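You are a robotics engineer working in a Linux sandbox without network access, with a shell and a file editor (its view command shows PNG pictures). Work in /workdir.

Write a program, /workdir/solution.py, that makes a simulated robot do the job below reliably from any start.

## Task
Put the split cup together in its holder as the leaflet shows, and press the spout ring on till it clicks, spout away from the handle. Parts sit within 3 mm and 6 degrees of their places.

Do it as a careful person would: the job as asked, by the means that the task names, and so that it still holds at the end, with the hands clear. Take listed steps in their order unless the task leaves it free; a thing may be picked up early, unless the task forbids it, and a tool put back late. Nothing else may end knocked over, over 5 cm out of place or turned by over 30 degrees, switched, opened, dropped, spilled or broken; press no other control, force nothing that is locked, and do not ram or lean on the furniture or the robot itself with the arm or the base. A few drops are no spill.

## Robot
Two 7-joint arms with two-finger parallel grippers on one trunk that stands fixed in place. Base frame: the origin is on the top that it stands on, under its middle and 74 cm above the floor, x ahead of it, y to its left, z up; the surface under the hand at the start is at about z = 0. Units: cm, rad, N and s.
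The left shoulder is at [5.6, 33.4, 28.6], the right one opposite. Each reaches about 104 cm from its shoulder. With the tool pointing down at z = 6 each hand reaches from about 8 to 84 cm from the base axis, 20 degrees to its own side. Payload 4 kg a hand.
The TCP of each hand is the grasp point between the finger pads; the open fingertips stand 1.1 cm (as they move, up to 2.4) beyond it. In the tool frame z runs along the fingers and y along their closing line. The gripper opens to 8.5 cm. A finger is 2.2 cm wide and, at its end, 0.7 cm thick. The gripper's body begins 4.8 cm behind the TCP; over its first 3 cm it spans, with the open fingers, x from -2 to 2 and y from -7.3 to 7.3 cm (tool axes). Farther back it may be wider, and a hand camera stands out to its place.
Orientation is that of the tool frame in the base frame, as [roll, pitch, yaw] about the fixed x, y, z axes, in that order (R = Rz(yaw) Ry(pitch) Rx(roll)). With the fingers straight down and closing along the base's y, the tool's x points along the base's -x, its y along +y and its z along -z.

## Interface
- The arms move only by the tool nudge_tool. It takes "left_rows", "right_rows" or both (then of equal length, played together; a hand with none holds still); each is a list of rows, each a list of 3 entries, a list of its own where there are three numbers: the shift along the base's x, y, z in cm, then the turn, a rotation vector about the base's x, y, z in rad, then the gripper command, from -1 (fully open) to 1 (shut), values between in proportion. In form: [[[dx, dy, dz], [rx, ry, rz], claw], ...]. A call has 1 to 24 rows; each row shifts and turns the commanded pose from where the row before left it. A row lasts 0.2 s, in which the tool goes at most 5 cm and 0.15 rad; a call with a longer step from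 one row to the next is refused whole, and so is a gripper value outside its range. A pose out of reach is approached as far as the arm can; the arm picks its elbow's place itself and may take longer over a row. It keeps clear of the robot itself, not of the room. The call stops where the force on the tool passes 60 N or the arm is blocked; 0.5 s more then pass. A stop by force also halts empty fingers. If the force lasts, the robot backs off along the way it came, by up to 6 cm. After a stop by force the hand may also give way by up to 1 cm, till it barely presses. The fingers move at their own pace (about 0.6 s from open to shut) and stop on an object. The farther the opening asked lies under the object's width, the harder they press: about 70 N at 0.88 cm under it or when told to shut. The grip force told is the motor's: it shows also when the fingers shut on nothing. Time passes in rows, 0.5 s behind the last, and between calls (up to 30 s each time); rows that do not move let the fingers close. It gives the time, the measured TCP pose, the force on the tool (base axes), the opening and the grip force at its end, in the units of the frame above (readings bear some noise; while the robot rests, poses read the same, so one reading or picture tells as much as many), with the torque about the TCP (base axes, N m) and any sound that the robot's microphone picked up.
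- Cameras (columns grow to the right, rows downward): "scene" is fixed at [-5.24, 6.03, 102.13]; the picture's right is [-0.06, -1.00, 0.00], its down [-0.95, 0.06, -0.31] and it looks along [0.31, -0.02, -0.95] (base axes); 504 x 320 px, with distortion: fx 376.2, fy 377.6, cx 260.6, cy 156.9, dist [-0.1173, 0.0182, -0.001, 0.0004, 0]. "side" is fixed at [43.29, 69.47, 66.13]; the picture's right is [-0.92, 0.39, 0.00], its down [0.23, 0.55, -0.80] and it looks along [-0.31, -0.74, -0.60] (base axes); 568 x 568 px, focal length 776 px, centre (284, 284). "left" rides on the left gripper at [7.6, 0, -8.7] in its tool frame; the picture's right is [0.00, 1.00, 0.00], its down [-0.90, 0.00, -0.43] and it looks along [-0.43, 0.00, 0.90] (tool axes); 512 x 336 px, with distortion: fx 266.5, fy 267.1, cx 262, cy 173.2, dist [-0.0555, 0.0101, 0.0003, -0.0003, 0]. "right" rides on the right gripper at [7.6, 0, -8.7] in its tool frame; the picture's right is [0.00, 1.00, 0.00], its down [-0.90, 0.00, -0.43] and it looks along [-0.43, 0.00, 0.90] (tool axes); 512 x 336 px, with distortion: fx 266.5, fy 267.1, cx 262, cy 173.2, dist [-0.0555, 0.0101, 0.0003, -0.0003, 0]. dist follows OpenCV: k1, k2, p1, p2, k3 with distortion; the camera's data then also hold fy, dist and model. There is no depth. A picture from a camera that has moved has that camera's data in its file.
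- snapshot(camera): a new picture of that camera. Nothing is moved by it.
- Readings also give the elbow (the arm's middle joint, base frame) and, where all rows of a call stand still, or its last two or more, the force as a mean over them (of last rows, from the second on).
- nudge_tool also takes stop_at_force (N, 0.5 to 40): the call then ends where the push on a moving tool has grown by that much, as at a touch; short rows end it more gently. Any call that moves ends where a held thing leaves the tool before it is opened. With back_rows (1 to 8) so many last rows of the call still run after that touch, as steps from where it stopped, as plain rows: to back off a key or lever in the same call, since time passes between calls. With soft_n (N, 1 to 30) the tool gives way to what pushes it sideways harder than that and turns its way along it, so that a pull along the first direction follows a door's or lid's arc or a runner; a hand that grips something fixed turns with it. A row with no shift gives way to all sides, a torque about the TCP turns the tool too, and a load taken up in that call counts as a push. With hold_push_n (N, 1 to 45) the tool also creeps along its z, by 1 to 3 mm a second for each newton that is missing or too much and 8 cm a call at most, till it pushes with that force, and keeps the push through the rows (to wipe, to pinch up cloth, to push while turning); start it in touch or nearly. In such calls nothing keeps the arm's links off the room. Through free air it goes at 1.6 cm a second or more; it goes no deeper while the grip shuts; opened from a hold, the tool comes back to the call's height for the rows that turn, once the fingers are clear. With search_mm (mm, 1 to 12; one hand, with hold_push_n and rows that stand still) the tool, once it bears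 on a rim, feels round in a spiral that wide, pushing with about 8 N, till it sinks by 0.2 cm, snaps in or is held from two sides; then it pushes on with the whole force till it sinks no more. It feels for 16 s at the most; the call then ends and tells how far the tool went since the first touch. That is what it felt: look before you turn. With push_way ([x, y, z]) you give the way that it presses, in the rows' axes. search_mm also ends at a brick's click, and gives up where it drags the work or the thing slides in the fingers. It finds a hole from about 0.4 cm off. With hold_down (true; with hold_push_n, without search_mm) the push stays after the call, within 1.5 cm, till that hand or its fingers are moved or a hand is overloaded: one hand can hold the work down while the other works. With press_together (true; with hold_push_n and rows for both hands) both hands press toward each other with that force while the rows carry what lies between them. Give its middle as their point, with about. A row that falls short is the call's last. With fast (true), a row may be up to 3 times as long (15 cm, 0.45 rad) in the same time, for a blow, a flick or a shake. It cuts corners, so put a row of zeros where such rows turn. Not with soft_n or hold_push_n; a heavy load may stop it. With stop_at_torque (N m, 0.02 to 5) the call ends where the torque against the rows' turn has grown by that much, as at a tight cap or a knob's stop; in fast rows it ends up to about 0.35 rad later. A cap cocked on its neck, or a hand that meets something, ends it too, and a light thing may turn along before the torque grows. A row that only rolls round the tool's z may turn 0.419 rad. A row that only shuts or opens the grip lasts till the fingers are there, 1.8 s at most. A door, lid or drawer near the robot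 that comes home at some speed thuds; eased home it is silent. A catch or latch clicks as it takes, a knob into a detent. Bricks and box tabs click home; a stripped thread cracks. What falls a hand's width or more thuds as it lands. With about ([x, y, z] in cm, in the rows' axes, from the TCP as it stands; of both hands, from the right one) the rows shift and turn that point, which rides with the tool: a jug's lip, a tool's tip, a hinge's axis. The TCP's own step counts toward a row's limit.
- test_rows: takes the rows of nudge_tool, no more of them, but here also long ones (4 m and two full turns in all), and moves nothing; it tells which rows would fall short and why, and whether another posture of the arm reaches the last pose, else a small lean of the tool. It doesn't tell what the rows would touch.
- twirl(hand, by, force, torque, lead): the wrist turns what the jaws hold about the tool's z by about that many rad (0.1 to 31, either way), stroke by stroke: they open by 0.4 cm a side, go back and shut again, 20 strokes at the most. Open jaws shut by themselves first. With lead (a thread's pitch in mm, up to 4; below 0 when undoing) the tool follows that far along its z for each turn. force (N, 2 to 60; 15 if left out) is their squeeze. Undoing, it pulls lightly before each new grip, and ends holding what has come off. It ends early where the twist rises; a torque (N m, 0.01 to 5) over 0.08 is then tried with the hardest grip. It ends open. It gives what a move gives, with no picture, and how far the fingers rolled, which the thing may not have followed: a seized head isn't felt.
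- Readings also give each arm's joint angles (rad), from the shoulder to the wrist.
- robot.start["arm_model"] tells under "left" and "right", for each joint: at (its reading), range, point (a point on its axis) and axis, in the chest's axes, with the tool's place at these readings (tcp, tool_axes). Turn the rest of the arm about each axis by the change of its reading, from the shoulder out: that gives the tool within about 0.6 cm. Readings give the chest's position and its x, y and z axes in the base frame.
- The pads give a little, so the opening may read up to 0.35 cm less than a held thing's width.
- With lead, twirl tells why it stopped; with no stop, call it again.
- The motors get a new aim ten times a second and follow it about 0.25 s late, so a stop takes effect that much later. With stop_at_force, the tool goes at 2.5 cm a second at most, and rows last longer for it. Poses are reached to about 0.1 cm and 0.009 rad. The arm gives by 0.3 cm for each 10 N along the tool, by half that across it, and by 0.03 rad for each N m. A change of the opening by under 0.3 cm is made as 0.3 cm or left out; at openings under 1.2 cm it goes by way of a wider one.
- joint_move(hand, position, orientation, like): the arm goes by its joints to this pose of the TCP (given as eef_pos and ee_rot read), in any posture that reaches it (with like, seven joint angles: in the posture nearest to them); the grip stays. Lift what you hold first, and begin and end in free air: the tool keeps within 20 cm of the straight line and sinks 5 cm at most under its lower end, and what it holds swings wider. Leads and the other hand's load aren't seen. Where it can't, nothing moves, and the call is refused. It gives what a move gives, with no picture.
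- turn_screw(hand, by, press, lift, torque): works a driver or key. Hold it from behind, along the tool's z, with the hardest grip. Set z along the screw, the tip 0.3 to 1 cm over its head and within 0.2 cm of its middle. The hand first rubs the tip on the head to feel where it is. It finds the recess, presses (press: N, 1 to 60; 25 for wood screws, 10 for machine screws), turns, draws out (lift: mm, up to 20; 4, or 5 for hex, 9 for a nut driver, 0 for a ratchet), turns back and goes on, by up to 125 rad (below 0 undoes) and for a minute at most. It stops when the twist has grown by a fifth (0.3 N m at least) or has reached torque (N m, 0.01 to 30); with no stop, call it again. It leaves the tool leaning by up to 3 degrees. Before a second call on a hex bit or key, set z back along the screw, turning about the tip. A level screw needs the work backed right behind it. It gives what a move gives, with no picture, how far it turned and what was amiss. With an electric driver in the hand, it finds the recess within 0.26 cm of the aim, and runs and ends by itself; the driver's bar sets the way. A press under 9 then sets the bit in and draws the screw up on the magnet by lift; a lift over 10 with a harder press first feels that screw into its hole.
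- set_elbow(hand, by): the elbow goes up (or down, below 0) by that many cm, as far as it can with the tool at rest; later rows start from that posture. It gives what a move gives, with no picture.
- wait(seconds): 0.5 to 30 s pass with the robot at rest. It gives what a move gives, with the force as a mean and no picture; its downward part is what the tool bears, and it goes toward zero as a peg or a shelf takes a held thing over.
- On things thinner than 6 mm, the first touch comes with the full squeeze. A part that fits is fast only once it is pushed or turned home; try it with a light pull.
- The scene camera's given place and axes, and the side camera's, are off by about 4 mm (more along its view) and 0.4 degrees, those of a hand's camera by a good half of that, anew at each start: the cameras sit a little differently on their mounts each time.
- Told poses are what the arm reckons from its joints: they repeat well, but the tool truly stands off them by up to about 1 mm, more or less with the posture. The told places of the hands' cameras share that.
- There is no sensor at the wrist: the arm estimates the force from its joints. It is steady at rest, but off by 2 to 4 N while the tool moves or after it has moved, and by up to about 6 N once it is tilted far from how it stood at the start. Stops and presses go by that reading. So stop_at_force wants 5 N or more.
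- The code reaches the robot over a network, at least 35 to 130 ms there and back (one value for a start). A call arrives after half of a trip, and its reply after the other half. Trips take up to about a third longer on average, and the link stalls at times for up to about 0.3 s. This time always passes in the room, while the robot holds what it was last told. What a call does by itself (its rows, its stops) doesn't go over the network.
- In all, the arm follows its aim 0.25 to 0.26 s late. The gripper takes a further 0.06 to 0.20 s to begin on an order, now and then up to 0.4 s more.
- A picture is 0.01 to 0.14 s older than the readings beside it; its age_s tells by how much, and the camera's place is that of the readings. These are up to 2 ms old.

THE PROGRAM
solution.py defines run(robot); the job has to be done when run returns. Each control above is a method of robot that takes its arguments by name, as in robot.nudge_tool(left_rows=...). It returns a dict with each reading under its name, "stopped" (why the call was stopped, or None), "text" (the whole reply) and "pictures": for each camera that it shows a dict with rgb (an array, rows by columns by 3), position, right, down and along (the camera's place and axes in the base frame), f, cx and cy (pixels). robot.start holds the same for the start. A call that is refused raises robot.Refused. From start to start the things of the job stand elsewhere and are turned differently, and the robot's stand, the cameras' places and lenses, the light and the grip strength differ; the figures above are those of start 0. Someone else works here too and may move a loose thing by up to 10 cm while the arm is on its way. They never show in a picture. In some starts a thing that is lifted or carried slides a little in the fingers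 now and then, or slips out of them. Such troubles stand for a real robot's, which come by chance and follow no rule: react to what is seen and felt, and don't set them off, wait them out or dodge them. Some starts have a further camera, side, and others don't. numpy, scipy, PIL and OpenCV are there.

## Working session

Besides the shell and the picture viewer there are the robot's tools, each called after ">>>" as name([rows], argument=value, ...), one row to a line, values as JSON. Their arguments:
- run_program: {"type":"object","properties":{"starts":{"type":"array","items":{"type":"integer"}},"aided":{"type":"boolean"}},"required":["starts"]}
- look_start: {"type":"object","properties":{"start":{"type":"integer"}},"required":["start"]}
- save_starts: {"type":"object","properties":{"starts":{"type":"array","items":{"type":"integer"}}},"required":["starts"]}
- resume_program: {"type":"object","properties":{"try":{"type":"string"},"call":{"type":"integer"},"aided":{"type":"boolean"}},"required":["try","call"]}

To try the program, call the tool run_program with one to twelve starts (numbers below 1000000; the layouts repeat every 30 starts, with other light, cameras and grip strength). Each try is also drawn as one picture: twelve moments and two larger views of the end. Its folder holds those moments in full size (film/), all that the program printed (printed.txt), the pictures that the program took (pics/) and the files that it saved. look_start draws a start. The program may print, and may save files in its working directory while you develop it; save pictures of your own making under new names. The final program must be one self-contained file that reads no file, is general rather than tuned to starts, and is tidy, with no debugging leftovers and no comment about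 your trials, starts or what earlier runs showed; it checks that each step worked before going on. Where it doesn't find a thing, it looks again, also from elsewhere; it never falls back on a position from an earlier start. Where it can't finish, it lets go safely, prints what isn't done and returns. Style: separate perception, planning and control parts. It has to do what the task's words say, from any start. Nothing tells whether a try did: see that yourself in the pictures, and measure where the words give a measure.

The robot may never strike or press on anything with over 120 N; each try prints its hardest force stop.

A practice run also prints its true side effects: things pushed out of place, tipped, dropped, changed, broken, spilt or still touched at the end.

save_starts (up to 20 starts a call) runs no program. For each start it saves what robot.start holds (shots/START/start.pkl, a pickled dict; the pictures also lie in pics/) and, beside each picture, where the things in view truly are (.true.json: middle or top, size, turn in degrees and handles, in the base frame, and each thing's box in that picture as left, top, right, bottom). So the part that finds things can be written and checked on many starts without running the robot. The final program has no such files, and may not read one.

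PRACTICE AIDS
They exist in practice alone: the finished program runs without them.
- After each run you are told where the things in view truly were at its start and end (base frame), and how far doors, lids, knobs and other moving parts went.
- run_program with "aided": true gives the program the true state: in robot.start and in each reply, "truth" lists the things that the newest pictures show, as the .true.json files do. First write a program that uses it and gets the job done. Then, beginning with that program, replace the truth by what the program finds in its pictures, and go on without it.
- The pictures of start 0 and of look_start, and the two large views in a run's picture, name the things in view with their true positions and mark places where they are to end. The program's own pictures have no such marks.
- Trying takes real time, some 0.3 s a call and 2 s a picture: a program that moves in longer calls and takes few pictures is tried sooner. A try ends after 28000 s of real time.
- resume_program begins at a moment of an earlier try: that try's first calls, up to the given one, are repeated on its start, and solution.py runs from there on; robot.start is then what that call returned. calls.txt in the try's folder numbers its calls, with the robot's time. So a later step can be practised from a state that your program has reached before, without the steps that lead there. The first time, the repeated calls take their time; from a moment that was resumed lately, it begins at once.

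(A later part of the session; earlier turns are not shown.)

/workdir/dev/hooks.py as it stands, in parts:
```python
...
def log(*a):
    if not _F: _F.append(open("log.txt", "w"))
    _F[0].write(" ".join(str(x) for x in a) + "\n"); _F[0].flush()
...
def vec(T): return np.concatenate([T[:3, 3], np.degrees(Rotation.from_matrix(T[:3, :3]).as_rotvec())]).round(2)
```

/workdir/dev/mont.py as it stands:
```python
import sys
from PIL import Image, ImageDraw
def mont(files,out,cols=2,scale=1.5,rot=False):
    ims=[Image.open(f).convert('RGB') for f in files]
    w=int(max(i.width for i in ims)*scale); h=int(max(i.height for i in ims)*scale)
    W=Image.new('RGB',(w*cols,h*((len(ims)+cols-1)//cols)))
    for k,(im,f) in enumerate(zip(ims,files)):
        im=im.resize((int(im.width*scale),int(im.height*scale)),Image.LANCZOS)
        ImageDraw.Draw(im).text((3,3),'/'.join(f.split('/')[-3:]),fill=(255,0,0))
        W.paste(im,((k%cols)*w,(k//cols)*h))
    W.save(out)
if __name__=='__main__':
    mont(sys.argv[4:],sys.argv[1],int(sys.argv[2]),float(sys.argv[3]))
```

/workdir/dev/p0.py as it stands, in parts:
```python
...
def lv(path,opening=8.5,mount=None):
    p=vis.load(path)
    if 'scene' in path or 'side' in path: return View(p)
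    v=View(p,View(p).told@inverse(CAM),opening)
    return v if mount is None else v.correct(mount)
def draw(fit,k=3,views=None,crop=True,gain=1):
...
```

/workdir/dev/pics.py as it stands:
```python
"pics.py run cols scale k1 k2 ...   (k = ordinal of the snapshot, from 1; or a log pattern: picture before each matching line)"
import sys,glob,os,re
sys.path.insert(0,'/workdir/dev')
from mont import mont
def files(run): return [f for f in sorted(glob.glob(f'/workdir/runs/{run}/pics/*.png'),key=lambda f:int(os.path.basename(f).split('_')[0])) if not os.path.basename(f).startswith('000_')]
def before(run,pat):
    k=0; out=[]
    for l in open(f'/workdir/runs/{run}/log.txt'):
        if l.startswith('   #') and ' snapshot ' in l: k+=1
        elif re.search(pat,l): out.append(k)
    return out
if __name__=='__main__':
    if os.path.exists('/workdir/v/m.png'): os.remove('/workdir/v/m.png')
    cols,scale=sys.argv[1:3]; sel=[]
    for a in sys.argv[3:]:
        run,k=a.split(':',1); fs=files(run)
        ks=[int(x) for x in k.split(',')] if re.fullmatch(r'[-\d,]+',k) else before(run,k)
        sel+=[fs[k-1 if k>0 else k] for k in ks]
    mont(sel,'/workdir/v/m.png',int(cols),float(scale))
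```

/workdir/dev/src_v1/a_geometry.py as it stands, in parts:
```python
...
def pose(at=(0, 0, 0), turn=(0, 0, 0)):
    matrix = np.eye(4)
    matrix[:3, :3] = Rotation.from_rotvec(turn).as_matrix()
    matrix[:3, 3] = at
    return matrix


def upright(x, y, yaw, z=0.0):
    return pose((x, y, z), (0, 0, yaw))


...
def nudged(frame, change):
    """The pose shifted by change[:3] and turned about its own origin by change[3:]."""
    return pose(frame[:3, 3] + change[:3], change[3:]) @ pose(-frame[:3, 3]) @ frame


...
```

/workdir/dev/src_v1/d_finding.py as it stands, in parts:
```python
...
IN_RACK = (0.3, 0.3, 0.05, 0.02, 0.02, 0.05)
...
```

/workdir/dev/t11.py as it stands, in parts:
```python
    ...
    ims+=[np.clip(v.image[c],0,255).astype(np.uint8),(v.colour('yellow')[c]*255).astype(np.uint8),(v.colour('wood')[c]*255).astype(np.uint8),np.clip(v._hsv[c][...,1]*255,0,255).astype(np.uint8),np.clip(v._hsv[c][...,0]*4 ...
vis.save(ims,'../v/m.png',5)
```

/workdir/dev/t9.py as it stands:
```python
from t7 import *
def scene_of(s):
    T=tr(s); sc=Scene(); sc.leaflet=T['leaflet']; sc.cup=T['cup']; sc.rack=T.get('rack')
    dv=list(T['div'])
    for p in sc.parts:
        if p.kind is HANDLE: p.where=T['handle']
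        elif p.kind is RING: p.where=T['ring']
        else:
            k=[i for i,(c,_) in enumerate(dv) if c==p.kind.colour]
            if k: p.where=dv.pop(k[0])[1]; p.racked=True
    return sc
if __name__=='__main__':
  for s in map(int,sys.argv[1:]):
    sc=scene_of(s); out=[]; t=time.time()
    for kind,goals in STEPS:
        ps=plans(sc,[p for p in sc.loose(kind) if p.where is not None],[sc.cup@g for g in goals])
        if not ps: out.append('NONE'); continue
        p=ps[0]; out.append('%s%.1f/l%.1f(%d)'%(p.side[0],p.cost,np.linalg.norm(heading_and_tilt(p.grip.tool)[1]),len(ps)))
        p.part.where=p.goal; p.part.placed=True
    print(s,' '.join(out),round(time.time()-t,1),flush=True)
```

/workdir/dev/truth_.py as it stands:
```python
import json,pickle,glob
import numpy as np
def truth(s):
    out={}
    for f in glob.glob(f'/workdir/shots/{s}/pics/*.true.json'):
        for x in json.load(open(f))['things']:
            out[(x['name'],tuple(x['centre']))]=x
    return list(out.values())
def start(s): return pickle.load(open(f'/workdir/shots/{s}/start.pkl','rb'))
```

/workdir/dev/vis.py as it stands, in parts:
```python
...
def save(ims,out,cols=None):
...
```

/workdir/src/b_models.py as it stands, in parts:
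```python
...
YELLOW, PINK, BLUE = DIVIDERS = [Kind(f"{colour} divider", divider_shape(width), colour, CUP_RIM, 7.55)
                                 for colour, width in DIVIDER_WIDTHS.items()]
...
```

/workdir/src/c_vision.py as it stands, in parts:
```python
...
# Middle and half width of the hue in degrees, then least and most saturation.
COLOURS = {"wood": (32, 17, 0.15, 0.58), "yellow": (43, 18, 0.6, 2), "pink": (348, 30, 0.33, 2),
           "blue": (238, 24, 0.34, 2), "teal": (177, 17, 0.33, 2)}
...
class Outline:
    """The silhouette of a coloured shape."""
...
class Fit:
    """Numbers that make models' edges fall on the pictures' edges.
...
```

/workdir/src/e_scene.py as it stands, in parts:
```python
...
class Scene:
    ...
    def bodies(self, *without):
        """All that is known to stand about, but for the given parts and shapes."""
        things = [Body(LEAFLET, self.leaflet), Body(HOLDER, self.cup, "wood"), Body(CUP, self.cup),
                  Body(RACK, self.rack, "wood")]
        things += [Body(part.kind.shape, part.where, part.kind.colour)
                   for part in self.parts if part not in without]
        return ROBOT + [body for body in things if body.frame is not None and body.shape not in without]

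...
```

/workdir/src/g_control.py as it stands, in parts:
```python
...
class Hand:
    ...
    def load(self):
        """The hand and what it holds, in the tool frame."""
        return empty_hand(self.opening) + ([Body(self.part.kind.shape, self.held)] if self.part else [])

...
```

View /workdir/v/m.png

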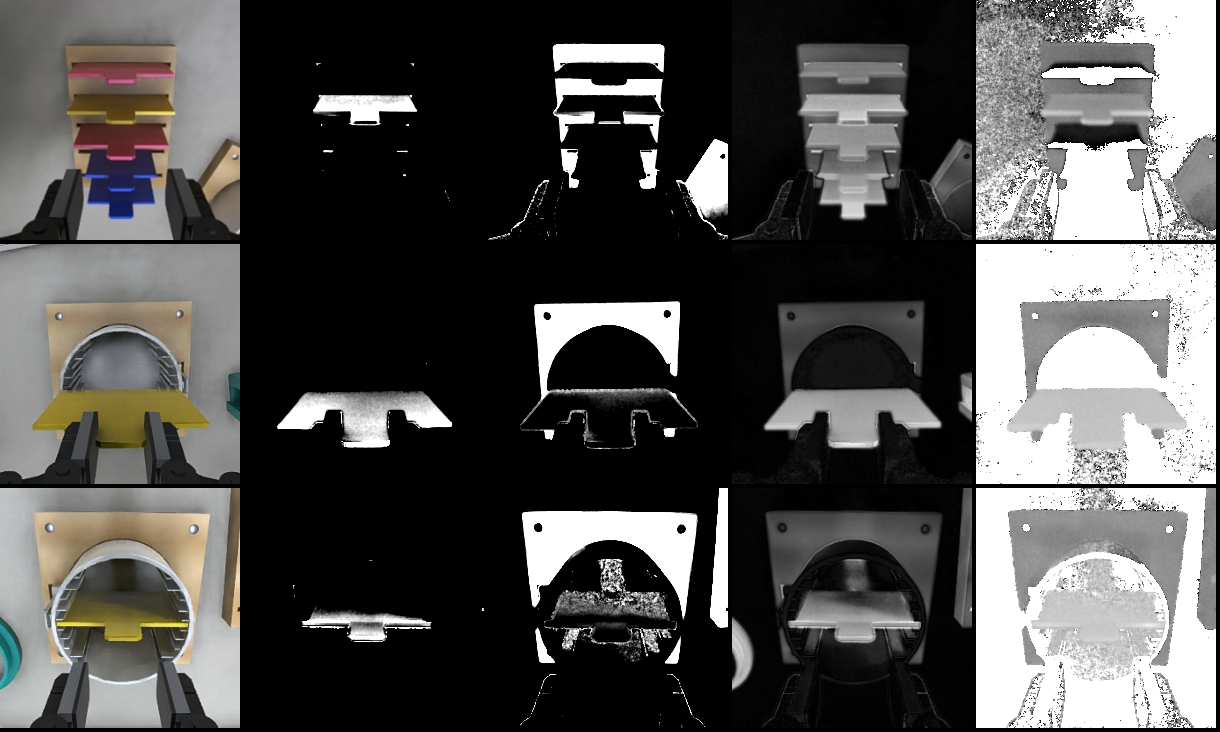

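```bash
cd /workdir/dev && cat > t12.py <<'E'
from p0 import *
from pics import files,before
import os
Y=[];W=[]
plot=np.full((500,900,3),255,np.uint8)
for d in sorted(glob.glob('../runs/01[34]_*')):
    run=os.path.basename(d); fs=files(run)
    ks=before(run,'^FOLLOW yellow')+before(run,'^AIM')[:3]+before(run,'^PLACED yellow')
    for k in ks:
        v=lv(fs[k-1],4.2); h,s,val=cv2.split(v._hsv)
        g=cv2.GaussianBlur(v.image,(0,0),0.7); flat=np.abs(cv2.dilate(g,np.ones((5,5)))-cv2.erode(g,np.ones((5,5)))).max(2)<0.18*g.max(2)
        m=flat&(h<75)&(s>0.2)&(val>0.1); m[:,:130]=0; m[:,390:]=0
        idx=np.random.choice(m.sum(),min(m.sum(),600),replace=False)
        for a,b,c in zip(h[m][idx],s[m][idx],val[m][idx]): plot[int(499-b*499),int(a*12)]=(int(min(c,1)*255),0,int(255-min(c,1)*255))
for a in range(0,75,10): cv2.line(plot,(a*12,0),(a*12,499),(0,200,0),1); cv2.putText(plot,str(a),(a*12,495),0,0.5,(0,0,0))
for b in range(1,10): cv2.line(plot,(0,499-b*50),(899,499-b*50),(0,200,0),1); cv2.putText(plot,str(b/10),(0,499-b*50),0,0.5,(0,0,0))
vis.save(plot,'../v/m.png')
E
python3 t12.py
```

```text
(no output)
```

View /workdir/v/m.png

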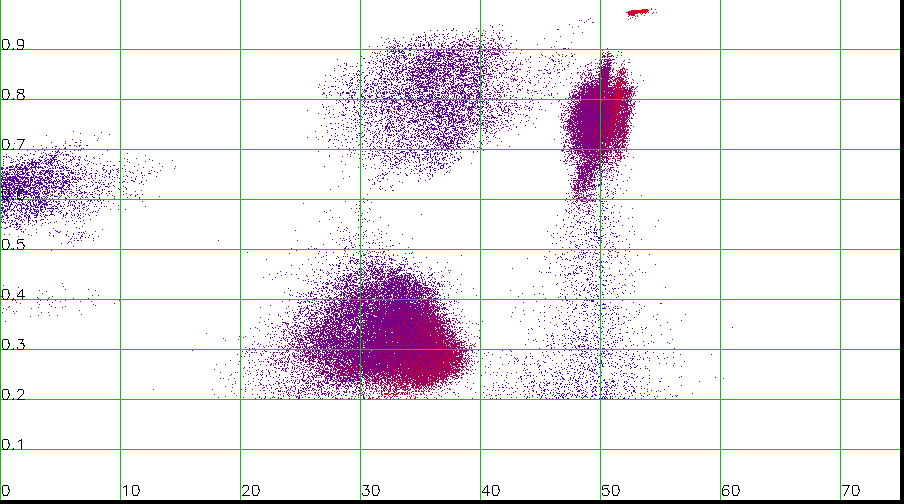

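```bash
cd /workdir && sed -i 's/"wood": (32, 17, 0.15, 0.58), "yellow": (43, 18, 0.6, 2)/"wood": (32, 17, 0.15, 0.56), "yellow": (43, 18, 0.55, 2)/' src/c_vision.py && cd dev && cat > t13.py <<'E'
from t9 import *
from pics import files,before
run='014_start48'; ks=before(run,'not where'); sc=scene_of(18)
print([l for l in open(f'../runs/{run}/log.txt') if l.startswith(('CAL','SCENE'))])
m=[l for l in open(f'../runs/{run}/log.txt') if l.startswith('CAL left')][0]
import re; a=np.array(re.findall(r'\[(.*?)\]',m)[1].split(),float); mount=pose(a[:3],np.radians(a[3:]))
ims=[]
for k,part in ((ks[0],sc.parts[0]),(ks[1],sc.parts[3])):
  v=lv(files(run)[k-1],4.2,mount)
  if part.kind is BLUE:
    sc.parts[1].where=None; sc.parts[2].where=None
  for w in (part.where,part.where@upright(0,0,np.pi)):
    fit=Fit([(Outline(part.kind.shape,part.kind.colour,sc.bodies(part)),v)],lambda x:[(nudged(w,x),v.camera)],IN_RACK,(8,5,3,2,2))
    print(vec(w),fit.x,fit.support,fit.expected)
  ims+=draw(fit,5)
vis.save(ims,'../v/m.png',2)
E
python3 t13.py
```

```text
['CAL left [29.99  9.95 -0.04 -0.    0.    0.06] [-0.07  0.12 -0.18  0.08  0.04  0.04]\n', 'CAL right [30.    9.98 -0.04 -0.    0.   -0.4 ] [-0.13 -0.1  -0.    0.06 -0.15 -0.05]\n', "SCENE [('yellow divider', array([37.31, 31.33, 24.17])), ('pink divider', array([34.33, 30.  , 23.7 ])), ('pink divider', array([40.14, 32.64, 23.97])), ('blue divider', array([28.58, 27.41, 23.23])), ('blue divider', array([31.52, 28.72, 23.91])), ('handle', array([ 40.42,   2.24, 164.34])), ('spout ring', array([ 29.27, -26.61, -39.84]))]\n"]
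[  37.3   31.4    0.6   -0.    -0.  -156. ] [ 0.069  0.014 -0.007 -0.005  0.011  0.055] [0.55] [109]
[37.3 31.4  0.6  0.   0.  24. ] [ 0.069  0.014 -0.007 -0.005  0.011  0.055] [0.55] [109]
[  28.5   27.5    0.6   -0.    -0.  -156. ] [-0.149  0.061 -0.02   0.007  0.017  0.033] [0.56] [100]
[28.5 27.5  0.6  0.   0.  24. ] [-0.144  0.064 -0.02   0.008  0.017  0.033] [0.55] [100]
```

View /workdir/v/m.png

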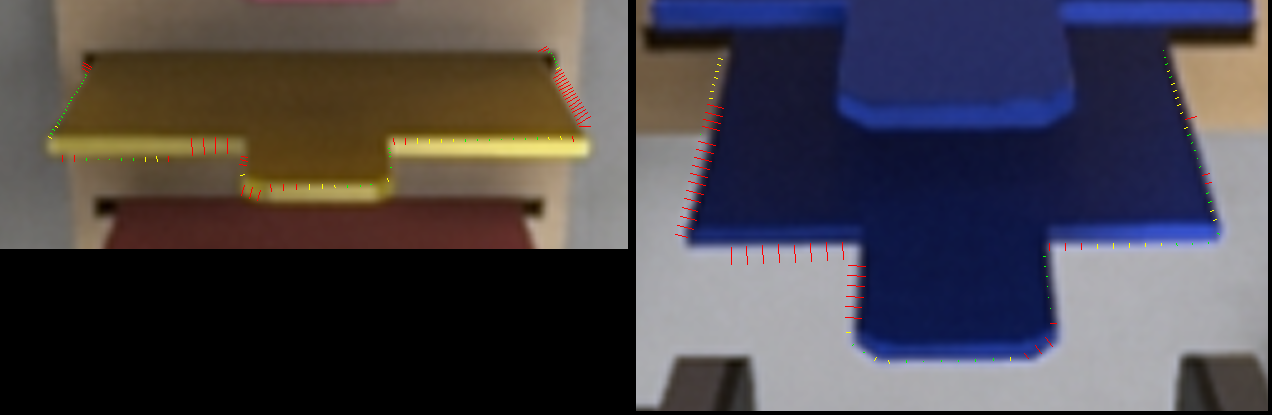

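```bash
cd /workdir/dev && python3 - <<'E'
import truth_ as TR, collections
c=collections.Counter()
for s in range(30):
    for t in TR.truth(s): c[(t['name'],tuple(t['size']))]+=1
for k in sorted(c): print(k,c[k])
E
cat >> t13.py <<'E'
for k,part in ((ks[0],sc.parts[0]),(ks[1]-1,sc.parts[3]),(ks[1],sc.parts[3]),(ks[2],sc.parts[3])):
    v=lv(files(run)[k-1],4.2,mount); w=part.where
    fit=Fit([(Outline(part.kind.shape,part.kind.colour,sc.bodies(part)),v)],lambda x:[(nudged(w,x),v.camera)],(.3,.3,.5,.02,.02,.05),(8,5,3,2,2))
    print(files(run)[k-1],v.focal,vis.load(files(run)[k-1])['age_s'],fit.x,fit.support,fit.expected)
E
python3 t13.py | tail -4; grep -n "not where" -B5 ../runs/014_start48/log.txt | cut -c1-220 | head -24
```

```text
('cup handle', (2.2, 4.4, 4.8)) 30
('cup leaflet', (42.0, 19.3, 26.5)) 30
('divider rack', (10.8, 16.4, 2.6)) 28
('medium divider', (0.3, 8.7, 9.5)) 60
('narrow divider', (0.3, 6.9, 9.5)) 60
('split cup', (10.0, 11.2, 8.0)) 30
('spout ring', (10.8, 12.4, 2.4)) 30
('wide divider', (0.3, 9.3, 9.5)) 30
/workdir/runs/014_start48/pics/063_left.png [266.5 267.1] 0.041 [-0.1    0.032 -0.841  0.01   0.006  0.024] [0.689] [103]
/workdir/runs/014_start48/pics/150_left.png [266.5 267.1] 0.028 [-0.136  0.04  -0.329  0.01   0.006 -0.008] [0.626] [99]
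/workdir/runs/014_start48/pics/152_left.png [266.5 267.1] 0.031 [-0.358 -0.154 -0.487  0.008  0.     0.056] [0.646] [99]
/workdir/runs/014_start48/pics/164_left.png [266.5 267.1] 0.033 [-0.256 -0.054 -0.622  0.023  0.004 -0.019] [0.714] [98]
35-PLAN left 0.0 yellow divider [37.31 31.33  0.53  0.27 -0.3  24.17] grip [  0.     0.    10.16 180.    -0.     0.  ] 4.2
36-   #48 t96.4 left n1 d[0. 0. 0.] g0.01  -> [31.96, 41.92, 37.94] [3.138, 0.0, -0.005] F[-0.5, -1.2, -0.6] T[0.15, -0.11, -0.05] w4.14 j7 0.265 
37-   #50 t99.0 left n9 d[  5.23 -10.78 -17.32] g0.01  -> [37.24, 31.16, 20.66] [-3.14, -0.002, 0.422] F[-0.8, -0.9, 0.6] T[0.07, -0.15, 0.04] w4.14 j7 -0.428 
38-   #51 snapshot {'camera': 'left'} pic 12
39-FOLLOW yellow divider [0.44] [37.56 31.47  0.52  0.32  0.41 23.71] was [37.31 31.33  0.53  0.27 -0.3  24.17]
40:TROUBLE the yellow divider is not where it was
--
113-   #127 snapshot {'camera': 'left'} pic 28
114-FOLLOW blue divider [0.65] [28.63 27.48  0.54 -0.1  -0.34 24.02] was [28.58 27.41  0.53  0.04  0.05 23.23]
115-   #128 t199.5 left n7 d[-1.26 -0.41 -6.36] g0.01 {'stop_at_force': 12} -> [29.51, 27.91, 14.2] [3.129, 0.199, 0.416] F[-0.6, -1.4, 0.0] T[0.22, 0.03, 0.08] w4.14 j7 -0.215 
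116-   #129 snapshot {'camera': 'left'} pic 29
117-FOLLOW blue divider [0.49] [28.44 27.55  0.53  0.43  0.06 25.84] was [28.63 27.48  0.54 -0.1  -0.34 24.02]
118:TROUBLE the blue divider is not where it was
--
125-   #138 snapshot {'camera': 'left'} pic 30
126-FOLLOW blue divider [0.69] [28.67 27.55  0.55  0.   -0.78 24.14] was [28.63 27.48  0.54 -0.1  -0.34 24.02]
127-   #139 t211.9 left n7 d[-1.19 -0.5  -6.36] g0.01 {'stop_at_force': 12} -> [29.56, 27.9, 14.13] [3.129, 0.192, 0.417] F[-0.3, -1.1, 0.7] T[0.22, -0.01, 0.11] w4.14 j7 -0.202 
128-   #140 snapshot {'camera': 'left'} pic 31
129-FOLLOW blue divider [0.47] [28.68 27.53  0.55 -0.14 -1.1  25.97] was [28.67 27.55  0.55  0.   -0.78 24.14]
130:TROUBLE the blue divider is not where it was
```

```bash
cd /workdir && ls && wc -l src/* && cat dev/build.sh && cat dev/hooks.py
```

```text
dev
pics
runs
shots
solution.py
src
start0
v
  158 src/a_geometry.py
  128 src/b_models.py
  238 src/c_vision.py
  177 src/d_finding.py
   96 src/e_scene.py
  258 src/f_planning.py
  141 src/g_control.py
  268 src/h_job.py
 1464 total
#!/bin/bash
# dev build (with hooks) or final build
cd /workdir
if [ "$1" = final ]; then cat src/[a-h]_*.py | grep -v '# DEV$' > solution.py
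else cat src/[a-h]_*.py dev/hooks.py $1 > solution.py; fi
python3 -c "import ast;ast.parse(open('/workdir/solution.py').read())" && wc -l solution.py


# ---- development hooks ----
import pickle as _pk, time as _tm
np.set_printoptions(precision=3, suppress=True, linewidth=200)
_F = []
def log(*a):
    if not _F: _F.append(open("log.txt", "w"))
    _F[0].write(" ".join(str(x) for x in a) + "\n"); _F[0].flush()
_call = Link.call
_N = [0]; _P = [0]
def _logged(self, name, **kw):
    r = _call(self, name, **kw)
    _N[0] += 1
    if name == "nudge_tool":
        side = "left" if "left_rows" in kw else "right"
        rows = kw[side + "_rows"]
        opts = {k: v for k, v in kw.items() if not k.endswith("_rows")}
        extra = [l for l in r["text"].splitlines() if not l.startswith(("left_", "right_", "chest", "time_s", "truth", "stops so far")) and "joints allow" not in l]
        log(f"   #{_N[0]} t{r['time_s']} {side} n{len(rows)} d{np.sum([x[0] for x in rows],0).round(2)} g{rows[-1][2]:.2f} {opts or ''} -> {r[side+'_eef_pos']} {r[side+'_ee_rot']} F{r[side+'_force']} T{r[side+'_torque']} w{r[side+'_width']} j7 {r[side+'_joint angles'][6]}", extra or "")
    elif name == "test_rows":
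        if "fall short" in r["text"]: log(f"   #{_N[0]} test", r["text"][:200])
    else:
        _P[0] += name == "snapshot"
        log(f"   #{_N[0]} {name} {kw} pic {_P[0]}")
    return r
Link.call = _logged
def vec(T): return np.concatenate([T[:3, 3], np.degrees(Rotation.from_matrix(T[:3, :3]).as_rotvec())]).round(2)
```

```bash
cd /workdir && cat src/a_geometry.py src/b_models.py
```

```text
"""Assemble the split cup: five dividers, the handle, then the spout ring.

Units are cm, rad and N. Poses are 4 x 4 matrices in the base frame, unless named otherwise.
The file has five parts: geometry, perception, planning, control and the job itself.
"""
from collections import namedtuple
from dataclasses import dataclass
from functools import lru_cache

import cv2
import numpy as np
from scipy.spatial import ConvexHull
from scipy.spatial.transform import Rotation

# =====================================================================================
# Geometry
# =====================================================================================

UP = np.array([0.0, 0.0, 1.0])


def pose(at=(0, 0, 0), turn=(0, 0, 0)):
    matrix = np.eye(4)
    matrix[:3, :3] = Rotation.from_rotvec(turn).as_matrix()
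    matrix[:3, 3] = at
    return matrix


def upright(x, y, yaw, z=0.0):
    return pose((x, y, z), (0, 0, yaw))


def shifted(frame, by):
    return pose(by) @ frame


def nudged(frame, change):
    """The pose shifted by change[:3] and turned about its own origin by change[3:]."""
    return pose(frame[:3, 3] + change[:3], change[3:]) @ pose(-frame[:3, 3]) @ frame


def apply(frame, points):
    return np.asarray(points, float) @ frame[:3, :3].T + frame[:3, 3]


def inverse(frame):
    return np.linalg.inv(frame)


def yaw_of(frame):
    return np.arctan2(frame[1, 0], frame[0, 0])


def wrap(angle):
    return (angle + np.pi) % (2 * np.pi) - np.pi


def unit(vectors):
    return vectors / (np.linalg.norm(vectors, axis=-1, keepdims=True) + 1e-12)


def turn_between(a, b):
    """Rotation vector, in the outer frame, that takes pose a's axes to pose b's."""
    return Rotation.from_matrix(b[:3, :3] @ a[:3, :3].T).as_rotvec()


def gap_between(a, b):
    """Distance and angle between two poses."""
    return np.linalg.norm(a[:3, 3] - b[:3, 3]), np.linalg.norm(turn_between(a, b))


def box(xs, ys, zs, bevel=0.0):
    """Corners of a box, with all edges bevelled if asked."""
    corners = np.array([(x, y, z) for x in xs for y in ys for z in zs], float)
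    if not bevel:
        return corners
    inward = np.sign(corners.mean(0) - corners) * bevel
    return np.vstack([corners + inward * (1 - axis) for axis in np.eye(3)])


def revolve(profile, angles):
    """Corners of the solid swept by (radius, z) points over the angles."""
    return np.array([(r * np.cos(a), r * np.sin(a), z) for r, z in profile for a in angles])


def cylinder(radius, zs, sides=24):
    return revolve([(radius, z) for z in zs], np.arange(sides) * 2 * np.pi / sides)


class Shape:
    """A union of convex solids, with sample points along its edges."""

    def __init__(self, solids, spacing=0.25):
        self.solids, self.corners = solids, np.vstack(solids)
        self.low, self.high = self.corners.min(0), self.corners.max(0)
        faces, samples = [], []
        for solid in solids:
            hull = ConvexHull(solid)
            faces.append(np.unique(hull.equations.round(6), axis=0))
            samples += self._edge_samples(hull, spacing)
        self.planes = np.tile([0.0, 0.0, 0.0, -1e3], (len(faces), max(map(len, faces)), 1))
        for padded, planes in zip(self.planes, faces):
            padded[:len(planes)] = planes
        samples = np.array(samples)
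        beside = samples[:, 0] + 0.01 * unit(samples[:, 2] + samples[:, 3])
        samples = samples[self.distance(beside) > 1e-3]
        self.points, self.tangents, self.normals_a, self.normals_b = samples.transpose(1, 0, 2)

    @staticmethod
    def _edge_samples(hull, spacing):
        samples = []
        for i, neighbours in enumerate(hull.neighbors):
            for k, j in enumerate(neighbours):
                first, second = hull.equations[i, :3], hull.equations[j, :3]
                if j < i or first @ second > 0.9999:
                    continue
                a, b = hull.points[np.delete(hull.simplices[i], k)]
                count = int(np.linalg.norm(b - a) / spacing + 0.3)
                samples += [(a + (b - a) * (n + 0.5) / count, unit(b - a), first, second)
                            for n in range(count)]
        return samples

    def distance(self, points):
        """Signed distance of points from the shape; too small rather than too large."""
        heights = self.planes[..., :3] @ np.transpose(points) + self.planes[..., 3:]
        return heights.max(1).min(0)

    def nearest(self, points, limit):
        """The least distance of the points from the shape, up to the limit."""
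        near = points[np.all((points > self.low - limit) & (points < self.high + limit), 1)]
        return min(limit, self.distance(near).min()) if len(near) else limit

    def first_hit(self, eye, points, margin=0.0):
        """Where rays from the eye through the points enter the shape (1 is at the point)."""
        start = (self.planes[..., :3] @ eye + self.planes[..., 3] - margin)[..., None]
        slope = self.planes[..., :3] @ (points - eye).T
        slope[np.abs(slope) < 1e-9] = 1e-9
        crossing = -start / slope
        enter = np.where(slope < 0, crossing, 0).max(1)
        leave = np.where(slope > 0, crossing, np.inf).min(1)
        return np.where(enter < leave, enter, np.inf).min(0)

    def outline(self, eye, pixel_angle):
        """Points of the silhouette seen from the eye, and the way out of the shape at each."""
        sight = eye - self.points
        on = (np.sum(sight * self.normals_a, 1) > 0) != (np.sum(sight * self.normals_b, 1) > 0)
        points, sight = self.points[on], sight[on]
        out = unit(np.cross(sight, self.tangents[on]))
        out *= np.sign(np.sum(out * (self.normals_a + self.normals_b)[on], 1))[:, None]
        pixel = out * np.linalg.norm(sight, axis=1)[:, None] * pixel_angle
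        free = np.abs(np.sum(unit(sight) * self.tangents[on], 1)) < 0.97
        for pixels in (0.15, 2.5):
            free[free] = np.isinf(self.first_hit(eye, (points + pixels * pixel)[free]))
        return points[free], self.tangents[on][free], out[free]


# A shape at a place.
Body = namedtuple("Body", "shape frame colour", defaults=(None,))


# --- The parts. Each one's origin is at the middle of its underside, z up. ------------

HOLDER_HALF, HOLDER_TOP = 7.2, 2.0
CUP_RADIUS, CUP_FLOOR, CUP_RIM = 5.0, 1.0, 8.6
RIM_MIDDLE, RAIL_FOOT, RAIL_TOP = 4.82, 2.8, 7.6
RING_RESTS, RING_HOME = 8.0, 7.8
DIVIDER_BODY, DIVIDER_TOP, TAB_WIDTH = 7.5, 9.5, 2.4
DIVIDER_WIDTHS = {"yellow": 9.3, "pink": 8.7, "blue": 6.9}
HANDLE_TOP = 4.8
RING_SKIRT, RING_DECK, RING_TOP, COLLAR = 0.76, 1.0, 2.39, (4.32, 4.63)


def divider_shape(width):
    """Flat across x; the tab stands on the middle of the upper edge."""
    sides, half = (-0.15, 0.15), TAB_WIDTH / 2
    tab = [(half, DIVIDER_BODY), (half, DIVIDER_TOP - 0.4), (half - 0.4, DIVIDER_TOP)]
    return Shape([box(sides, (-width / 2, width / 2), (0, DIVIDER_BODY)),
                  np.array([(x, s * y, z) for x in sides for s in (-1, 1) for y, z in tab])], 0.2)


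def handle_shape():
    """The T-slot opens toward -y; the loop stands out toward +y."""
    tall = (0, HANDLE_TOP)
    solids = [box((-1.1, 1.1), (-1.5, -1.1), tall),
              box((-0.68, 0.68), (-1.3, 2.0), (0, 0.8), 0.1),
              box((-0.68, 0.68), (-1.3, 2.0), (HANDLE_TOP - 0.8, HANDLE_TOP), 0.1),
              box((-0.7, 0.7), (1.08, 2.19), tall, 0.14)]
    for side in (-1, 1):
        solids += [box((side * 0.76, side * 1.1), (-2.19, -1.4), tall),
                   box((side * 0.35, side * 1.1), (-2.19, -1.92), tall)]
    return Shape(solids, 0.12)


def ring_shape():
    """A skirt, a deck and a collar; the spout points toward -y through a gap in the collar."""
    inner, outer = COLLAR
    angles = np.linspace(-np.pi / 2, 1.5 * np.pi, 49)
    solids = []
    for n in range(48):
        sector = angles[n:n + 2]
        solids.append(revolve([(5.1, 0), (5.36, 0), (5.36, RING_DECK), (5.1, RING_DECK)], sector))
        solids.append(revolve([(r, z) for r in (inner, 5.15) for z in (RING_SKIRT, RING_DECK)], sector))
        if 3 <= n < 45:
            solids.append(revolve([(r, z) for r in COLLAR for z in (RING_SKIRT, RING_TOP)], sector))
    wall = [(1.62, -4.0, 1.0), (1.87, -4.25, 1.0), (1.62, -4.0, RING_TOP), (1.87, -4.25, RING_TOP),
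            (0.75, -7.0, 2.0), (1.0, -7.0, 2.0), (0.75, -7.0, RING_TOP), (1.0, -7.0, RING_TOP)]
    floor = [(1.7, -4.14, 0.9), (1.7, -4.14, 1.15), (0.9, -7.0, 2.0), (0.9, -7.0, 2.1)]
    mirror = np.array([-1, 1, 1])
    return Shape(solids + [np.array(wall), wall * mirror, np.vstack([floor, floor * mirror])], 0.3)


@dataclass(eq=False)
class Kind:
    """A sort of part. Its underside meets the cup at the height entry; below guided it is in its guide."""
    name: str
    shape: Shape
    colour: str
    entry: float
    guided: float


YELLOW, PINK, BLUE = DIVIDERS = [Kind(f"{colour} divider", divider_shape(width), colour, CUP_RIM, 7.55)
                                 for colour, width in DIVIDER_WIDTHS.items()]
HANDLE = Kind("handle", handle_shape(), "teal", RAIL_TOP, 7.0)
RING = Kind("spout ring", ring_shape(), "teal", CUP_RIM, 8.2)

# The leaflet's steps: each part with the poses that it may have in the cup, whose rail faces -y.
STEPS = [(kind, [upright(x, 0, yaw, CUP_FLOOR) for yaw in (0, np.pi)])
         for kind, x in ((YELLOW, 0), (PINK, 1.5), (PINK, -1.5), (BLUE, 3), (BLUE, -3))]
STEPS += [(HANDLE, [upright(0, -7.3, np.pi, RAIL_FOOT)]), (RING, [upright(0, 0, np.pi, RING_RESTS)])]

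HOLDER = Shape([box((-HOLDER_HALF, HOLDER_HALF), (-HOLDER_HALF, HOLDER_HALF), (0, HOLDER_TOP))], 0.3)
CUP_BODY = Shape([cylinder(CUP_RADIUS, (HOLDER_TOP, CUP_RIM))], 0.5)
CUP = Shape(CUP_BODY.solids + [box((-1.1, 1.1), (-6.2, -4.5), (1.0, RAIL_FOOT)),
                               box((-0.7, 0.7), (-5.7, -4.5), (RAIL_FOOT, RAIL_TOP))], 0.5)
RACK_HALF, RACK_TOP, RACK_FLOOR = (8.2, 5.4), 2.6, 0.6
RACK = Shape([box((-RACK_HALF[0], RACK_HALF[0]), (-RACK_HALF[1], RACK_HALF[1]), (0, RACK_TOP))], 0.3)
RACK_SLOTS = 3.2 * np.arange(-2, 3)

# The leaflet's origin is the middle of its foot; the sheet leans back toward +x.
LEAFLET_SLOPE = np.array([np.cos(1.1), 0, np.sin(1.1)])
LEAFLET = Shape([np.array([(x, y, z) for y in (-21, 21)
                           for x, z in ((0, 0), (13.6, 26.7), (19.5, 0))], float)], 1.0)
MAST = Shape([cylinder(4.8, (0, 9), 16), box((-12, 7.4), (-2.55, 2.55), (9, 11)),
              np.vstack([box((-3, 1), (-2, 2), (11,)), box((-16, -12), (-2, 2), (60,))])], 1.0)
SHOULDERS = {"left": np.array([6.0, 33.2, 28.6]), "right": np.array([6.0, -33.2, 28.6])}
ARM_BASE = Shape([cylinder(5.0, (0, 33), 12)], 1.5)
ROBOT = [Body(MAST, np.eye(4))] + [Body(ARM_BASE, pose(at * (1, 1, 0))) for at in SHOULDERS.values()]


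# --- The gripper, in the tool frame. ---------------------------------------------------

CAMERA_AT = np.array([7.6, 0.0, -8.7])
CAMERA_PITCH = 0.445
FULL_OPENING = 8.5


def fingertip(opening):
    """How far the fingertips stand beyond the TCP; they swing out on their links as they shut."""
    return np.sqrt(5.7 ** 2 - (opening / 2 - 0.5) ** 2) - 3.2


def finger_solids(opening):
    tip, half = fingertip(opening), opening / 2
    elbow = 5.9 + 0.17 * opening
    solids = []
    for side in (-1, 1):
        solids += [box((-1.1, 1.1), (side * half, side * (half + 0.7)), (tip - 3.8, tip)),
                   box((-0.8, 0.8), (side * half, side * (half + 1.3)), (tip - 3.8, tip - 0.6))]
        links = [(half, tip - 3.8), (half + 1.4, tip - 3.8), (half + 3.1, tip - 4.6),
                 (elbow, tip - 9.2), (0.6, -8.0)]
        solids.append(np.array([(x, side * y, z) for x in (-1.9, 1.9) for y, z in links]))
    return solids


@lru_cache(maxsize=None)
def _gripper(opening):
    return Shape(finger_solids(opening) + [
        box((-2, 2), (-4.3, 4.3), (-10, -4.8)), cylinder(4.0, (-32, -9.5), 8),
        box((3, 10), (-1.8, 1.8), (-12.5, -7.8)), box((3, 8.3), (-4.5, 4.5), (-18.5, -12.5)),
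        box((-5.4, -3), (-1.8, 1.8), (-12.5, -8.2))], 0.6)


def gripper(opening):
    """The whole hand with its cameras and wrist."""
    return _gripper(round(float(np.clip(opening, 0, FULL_OPENING)), 1))
```

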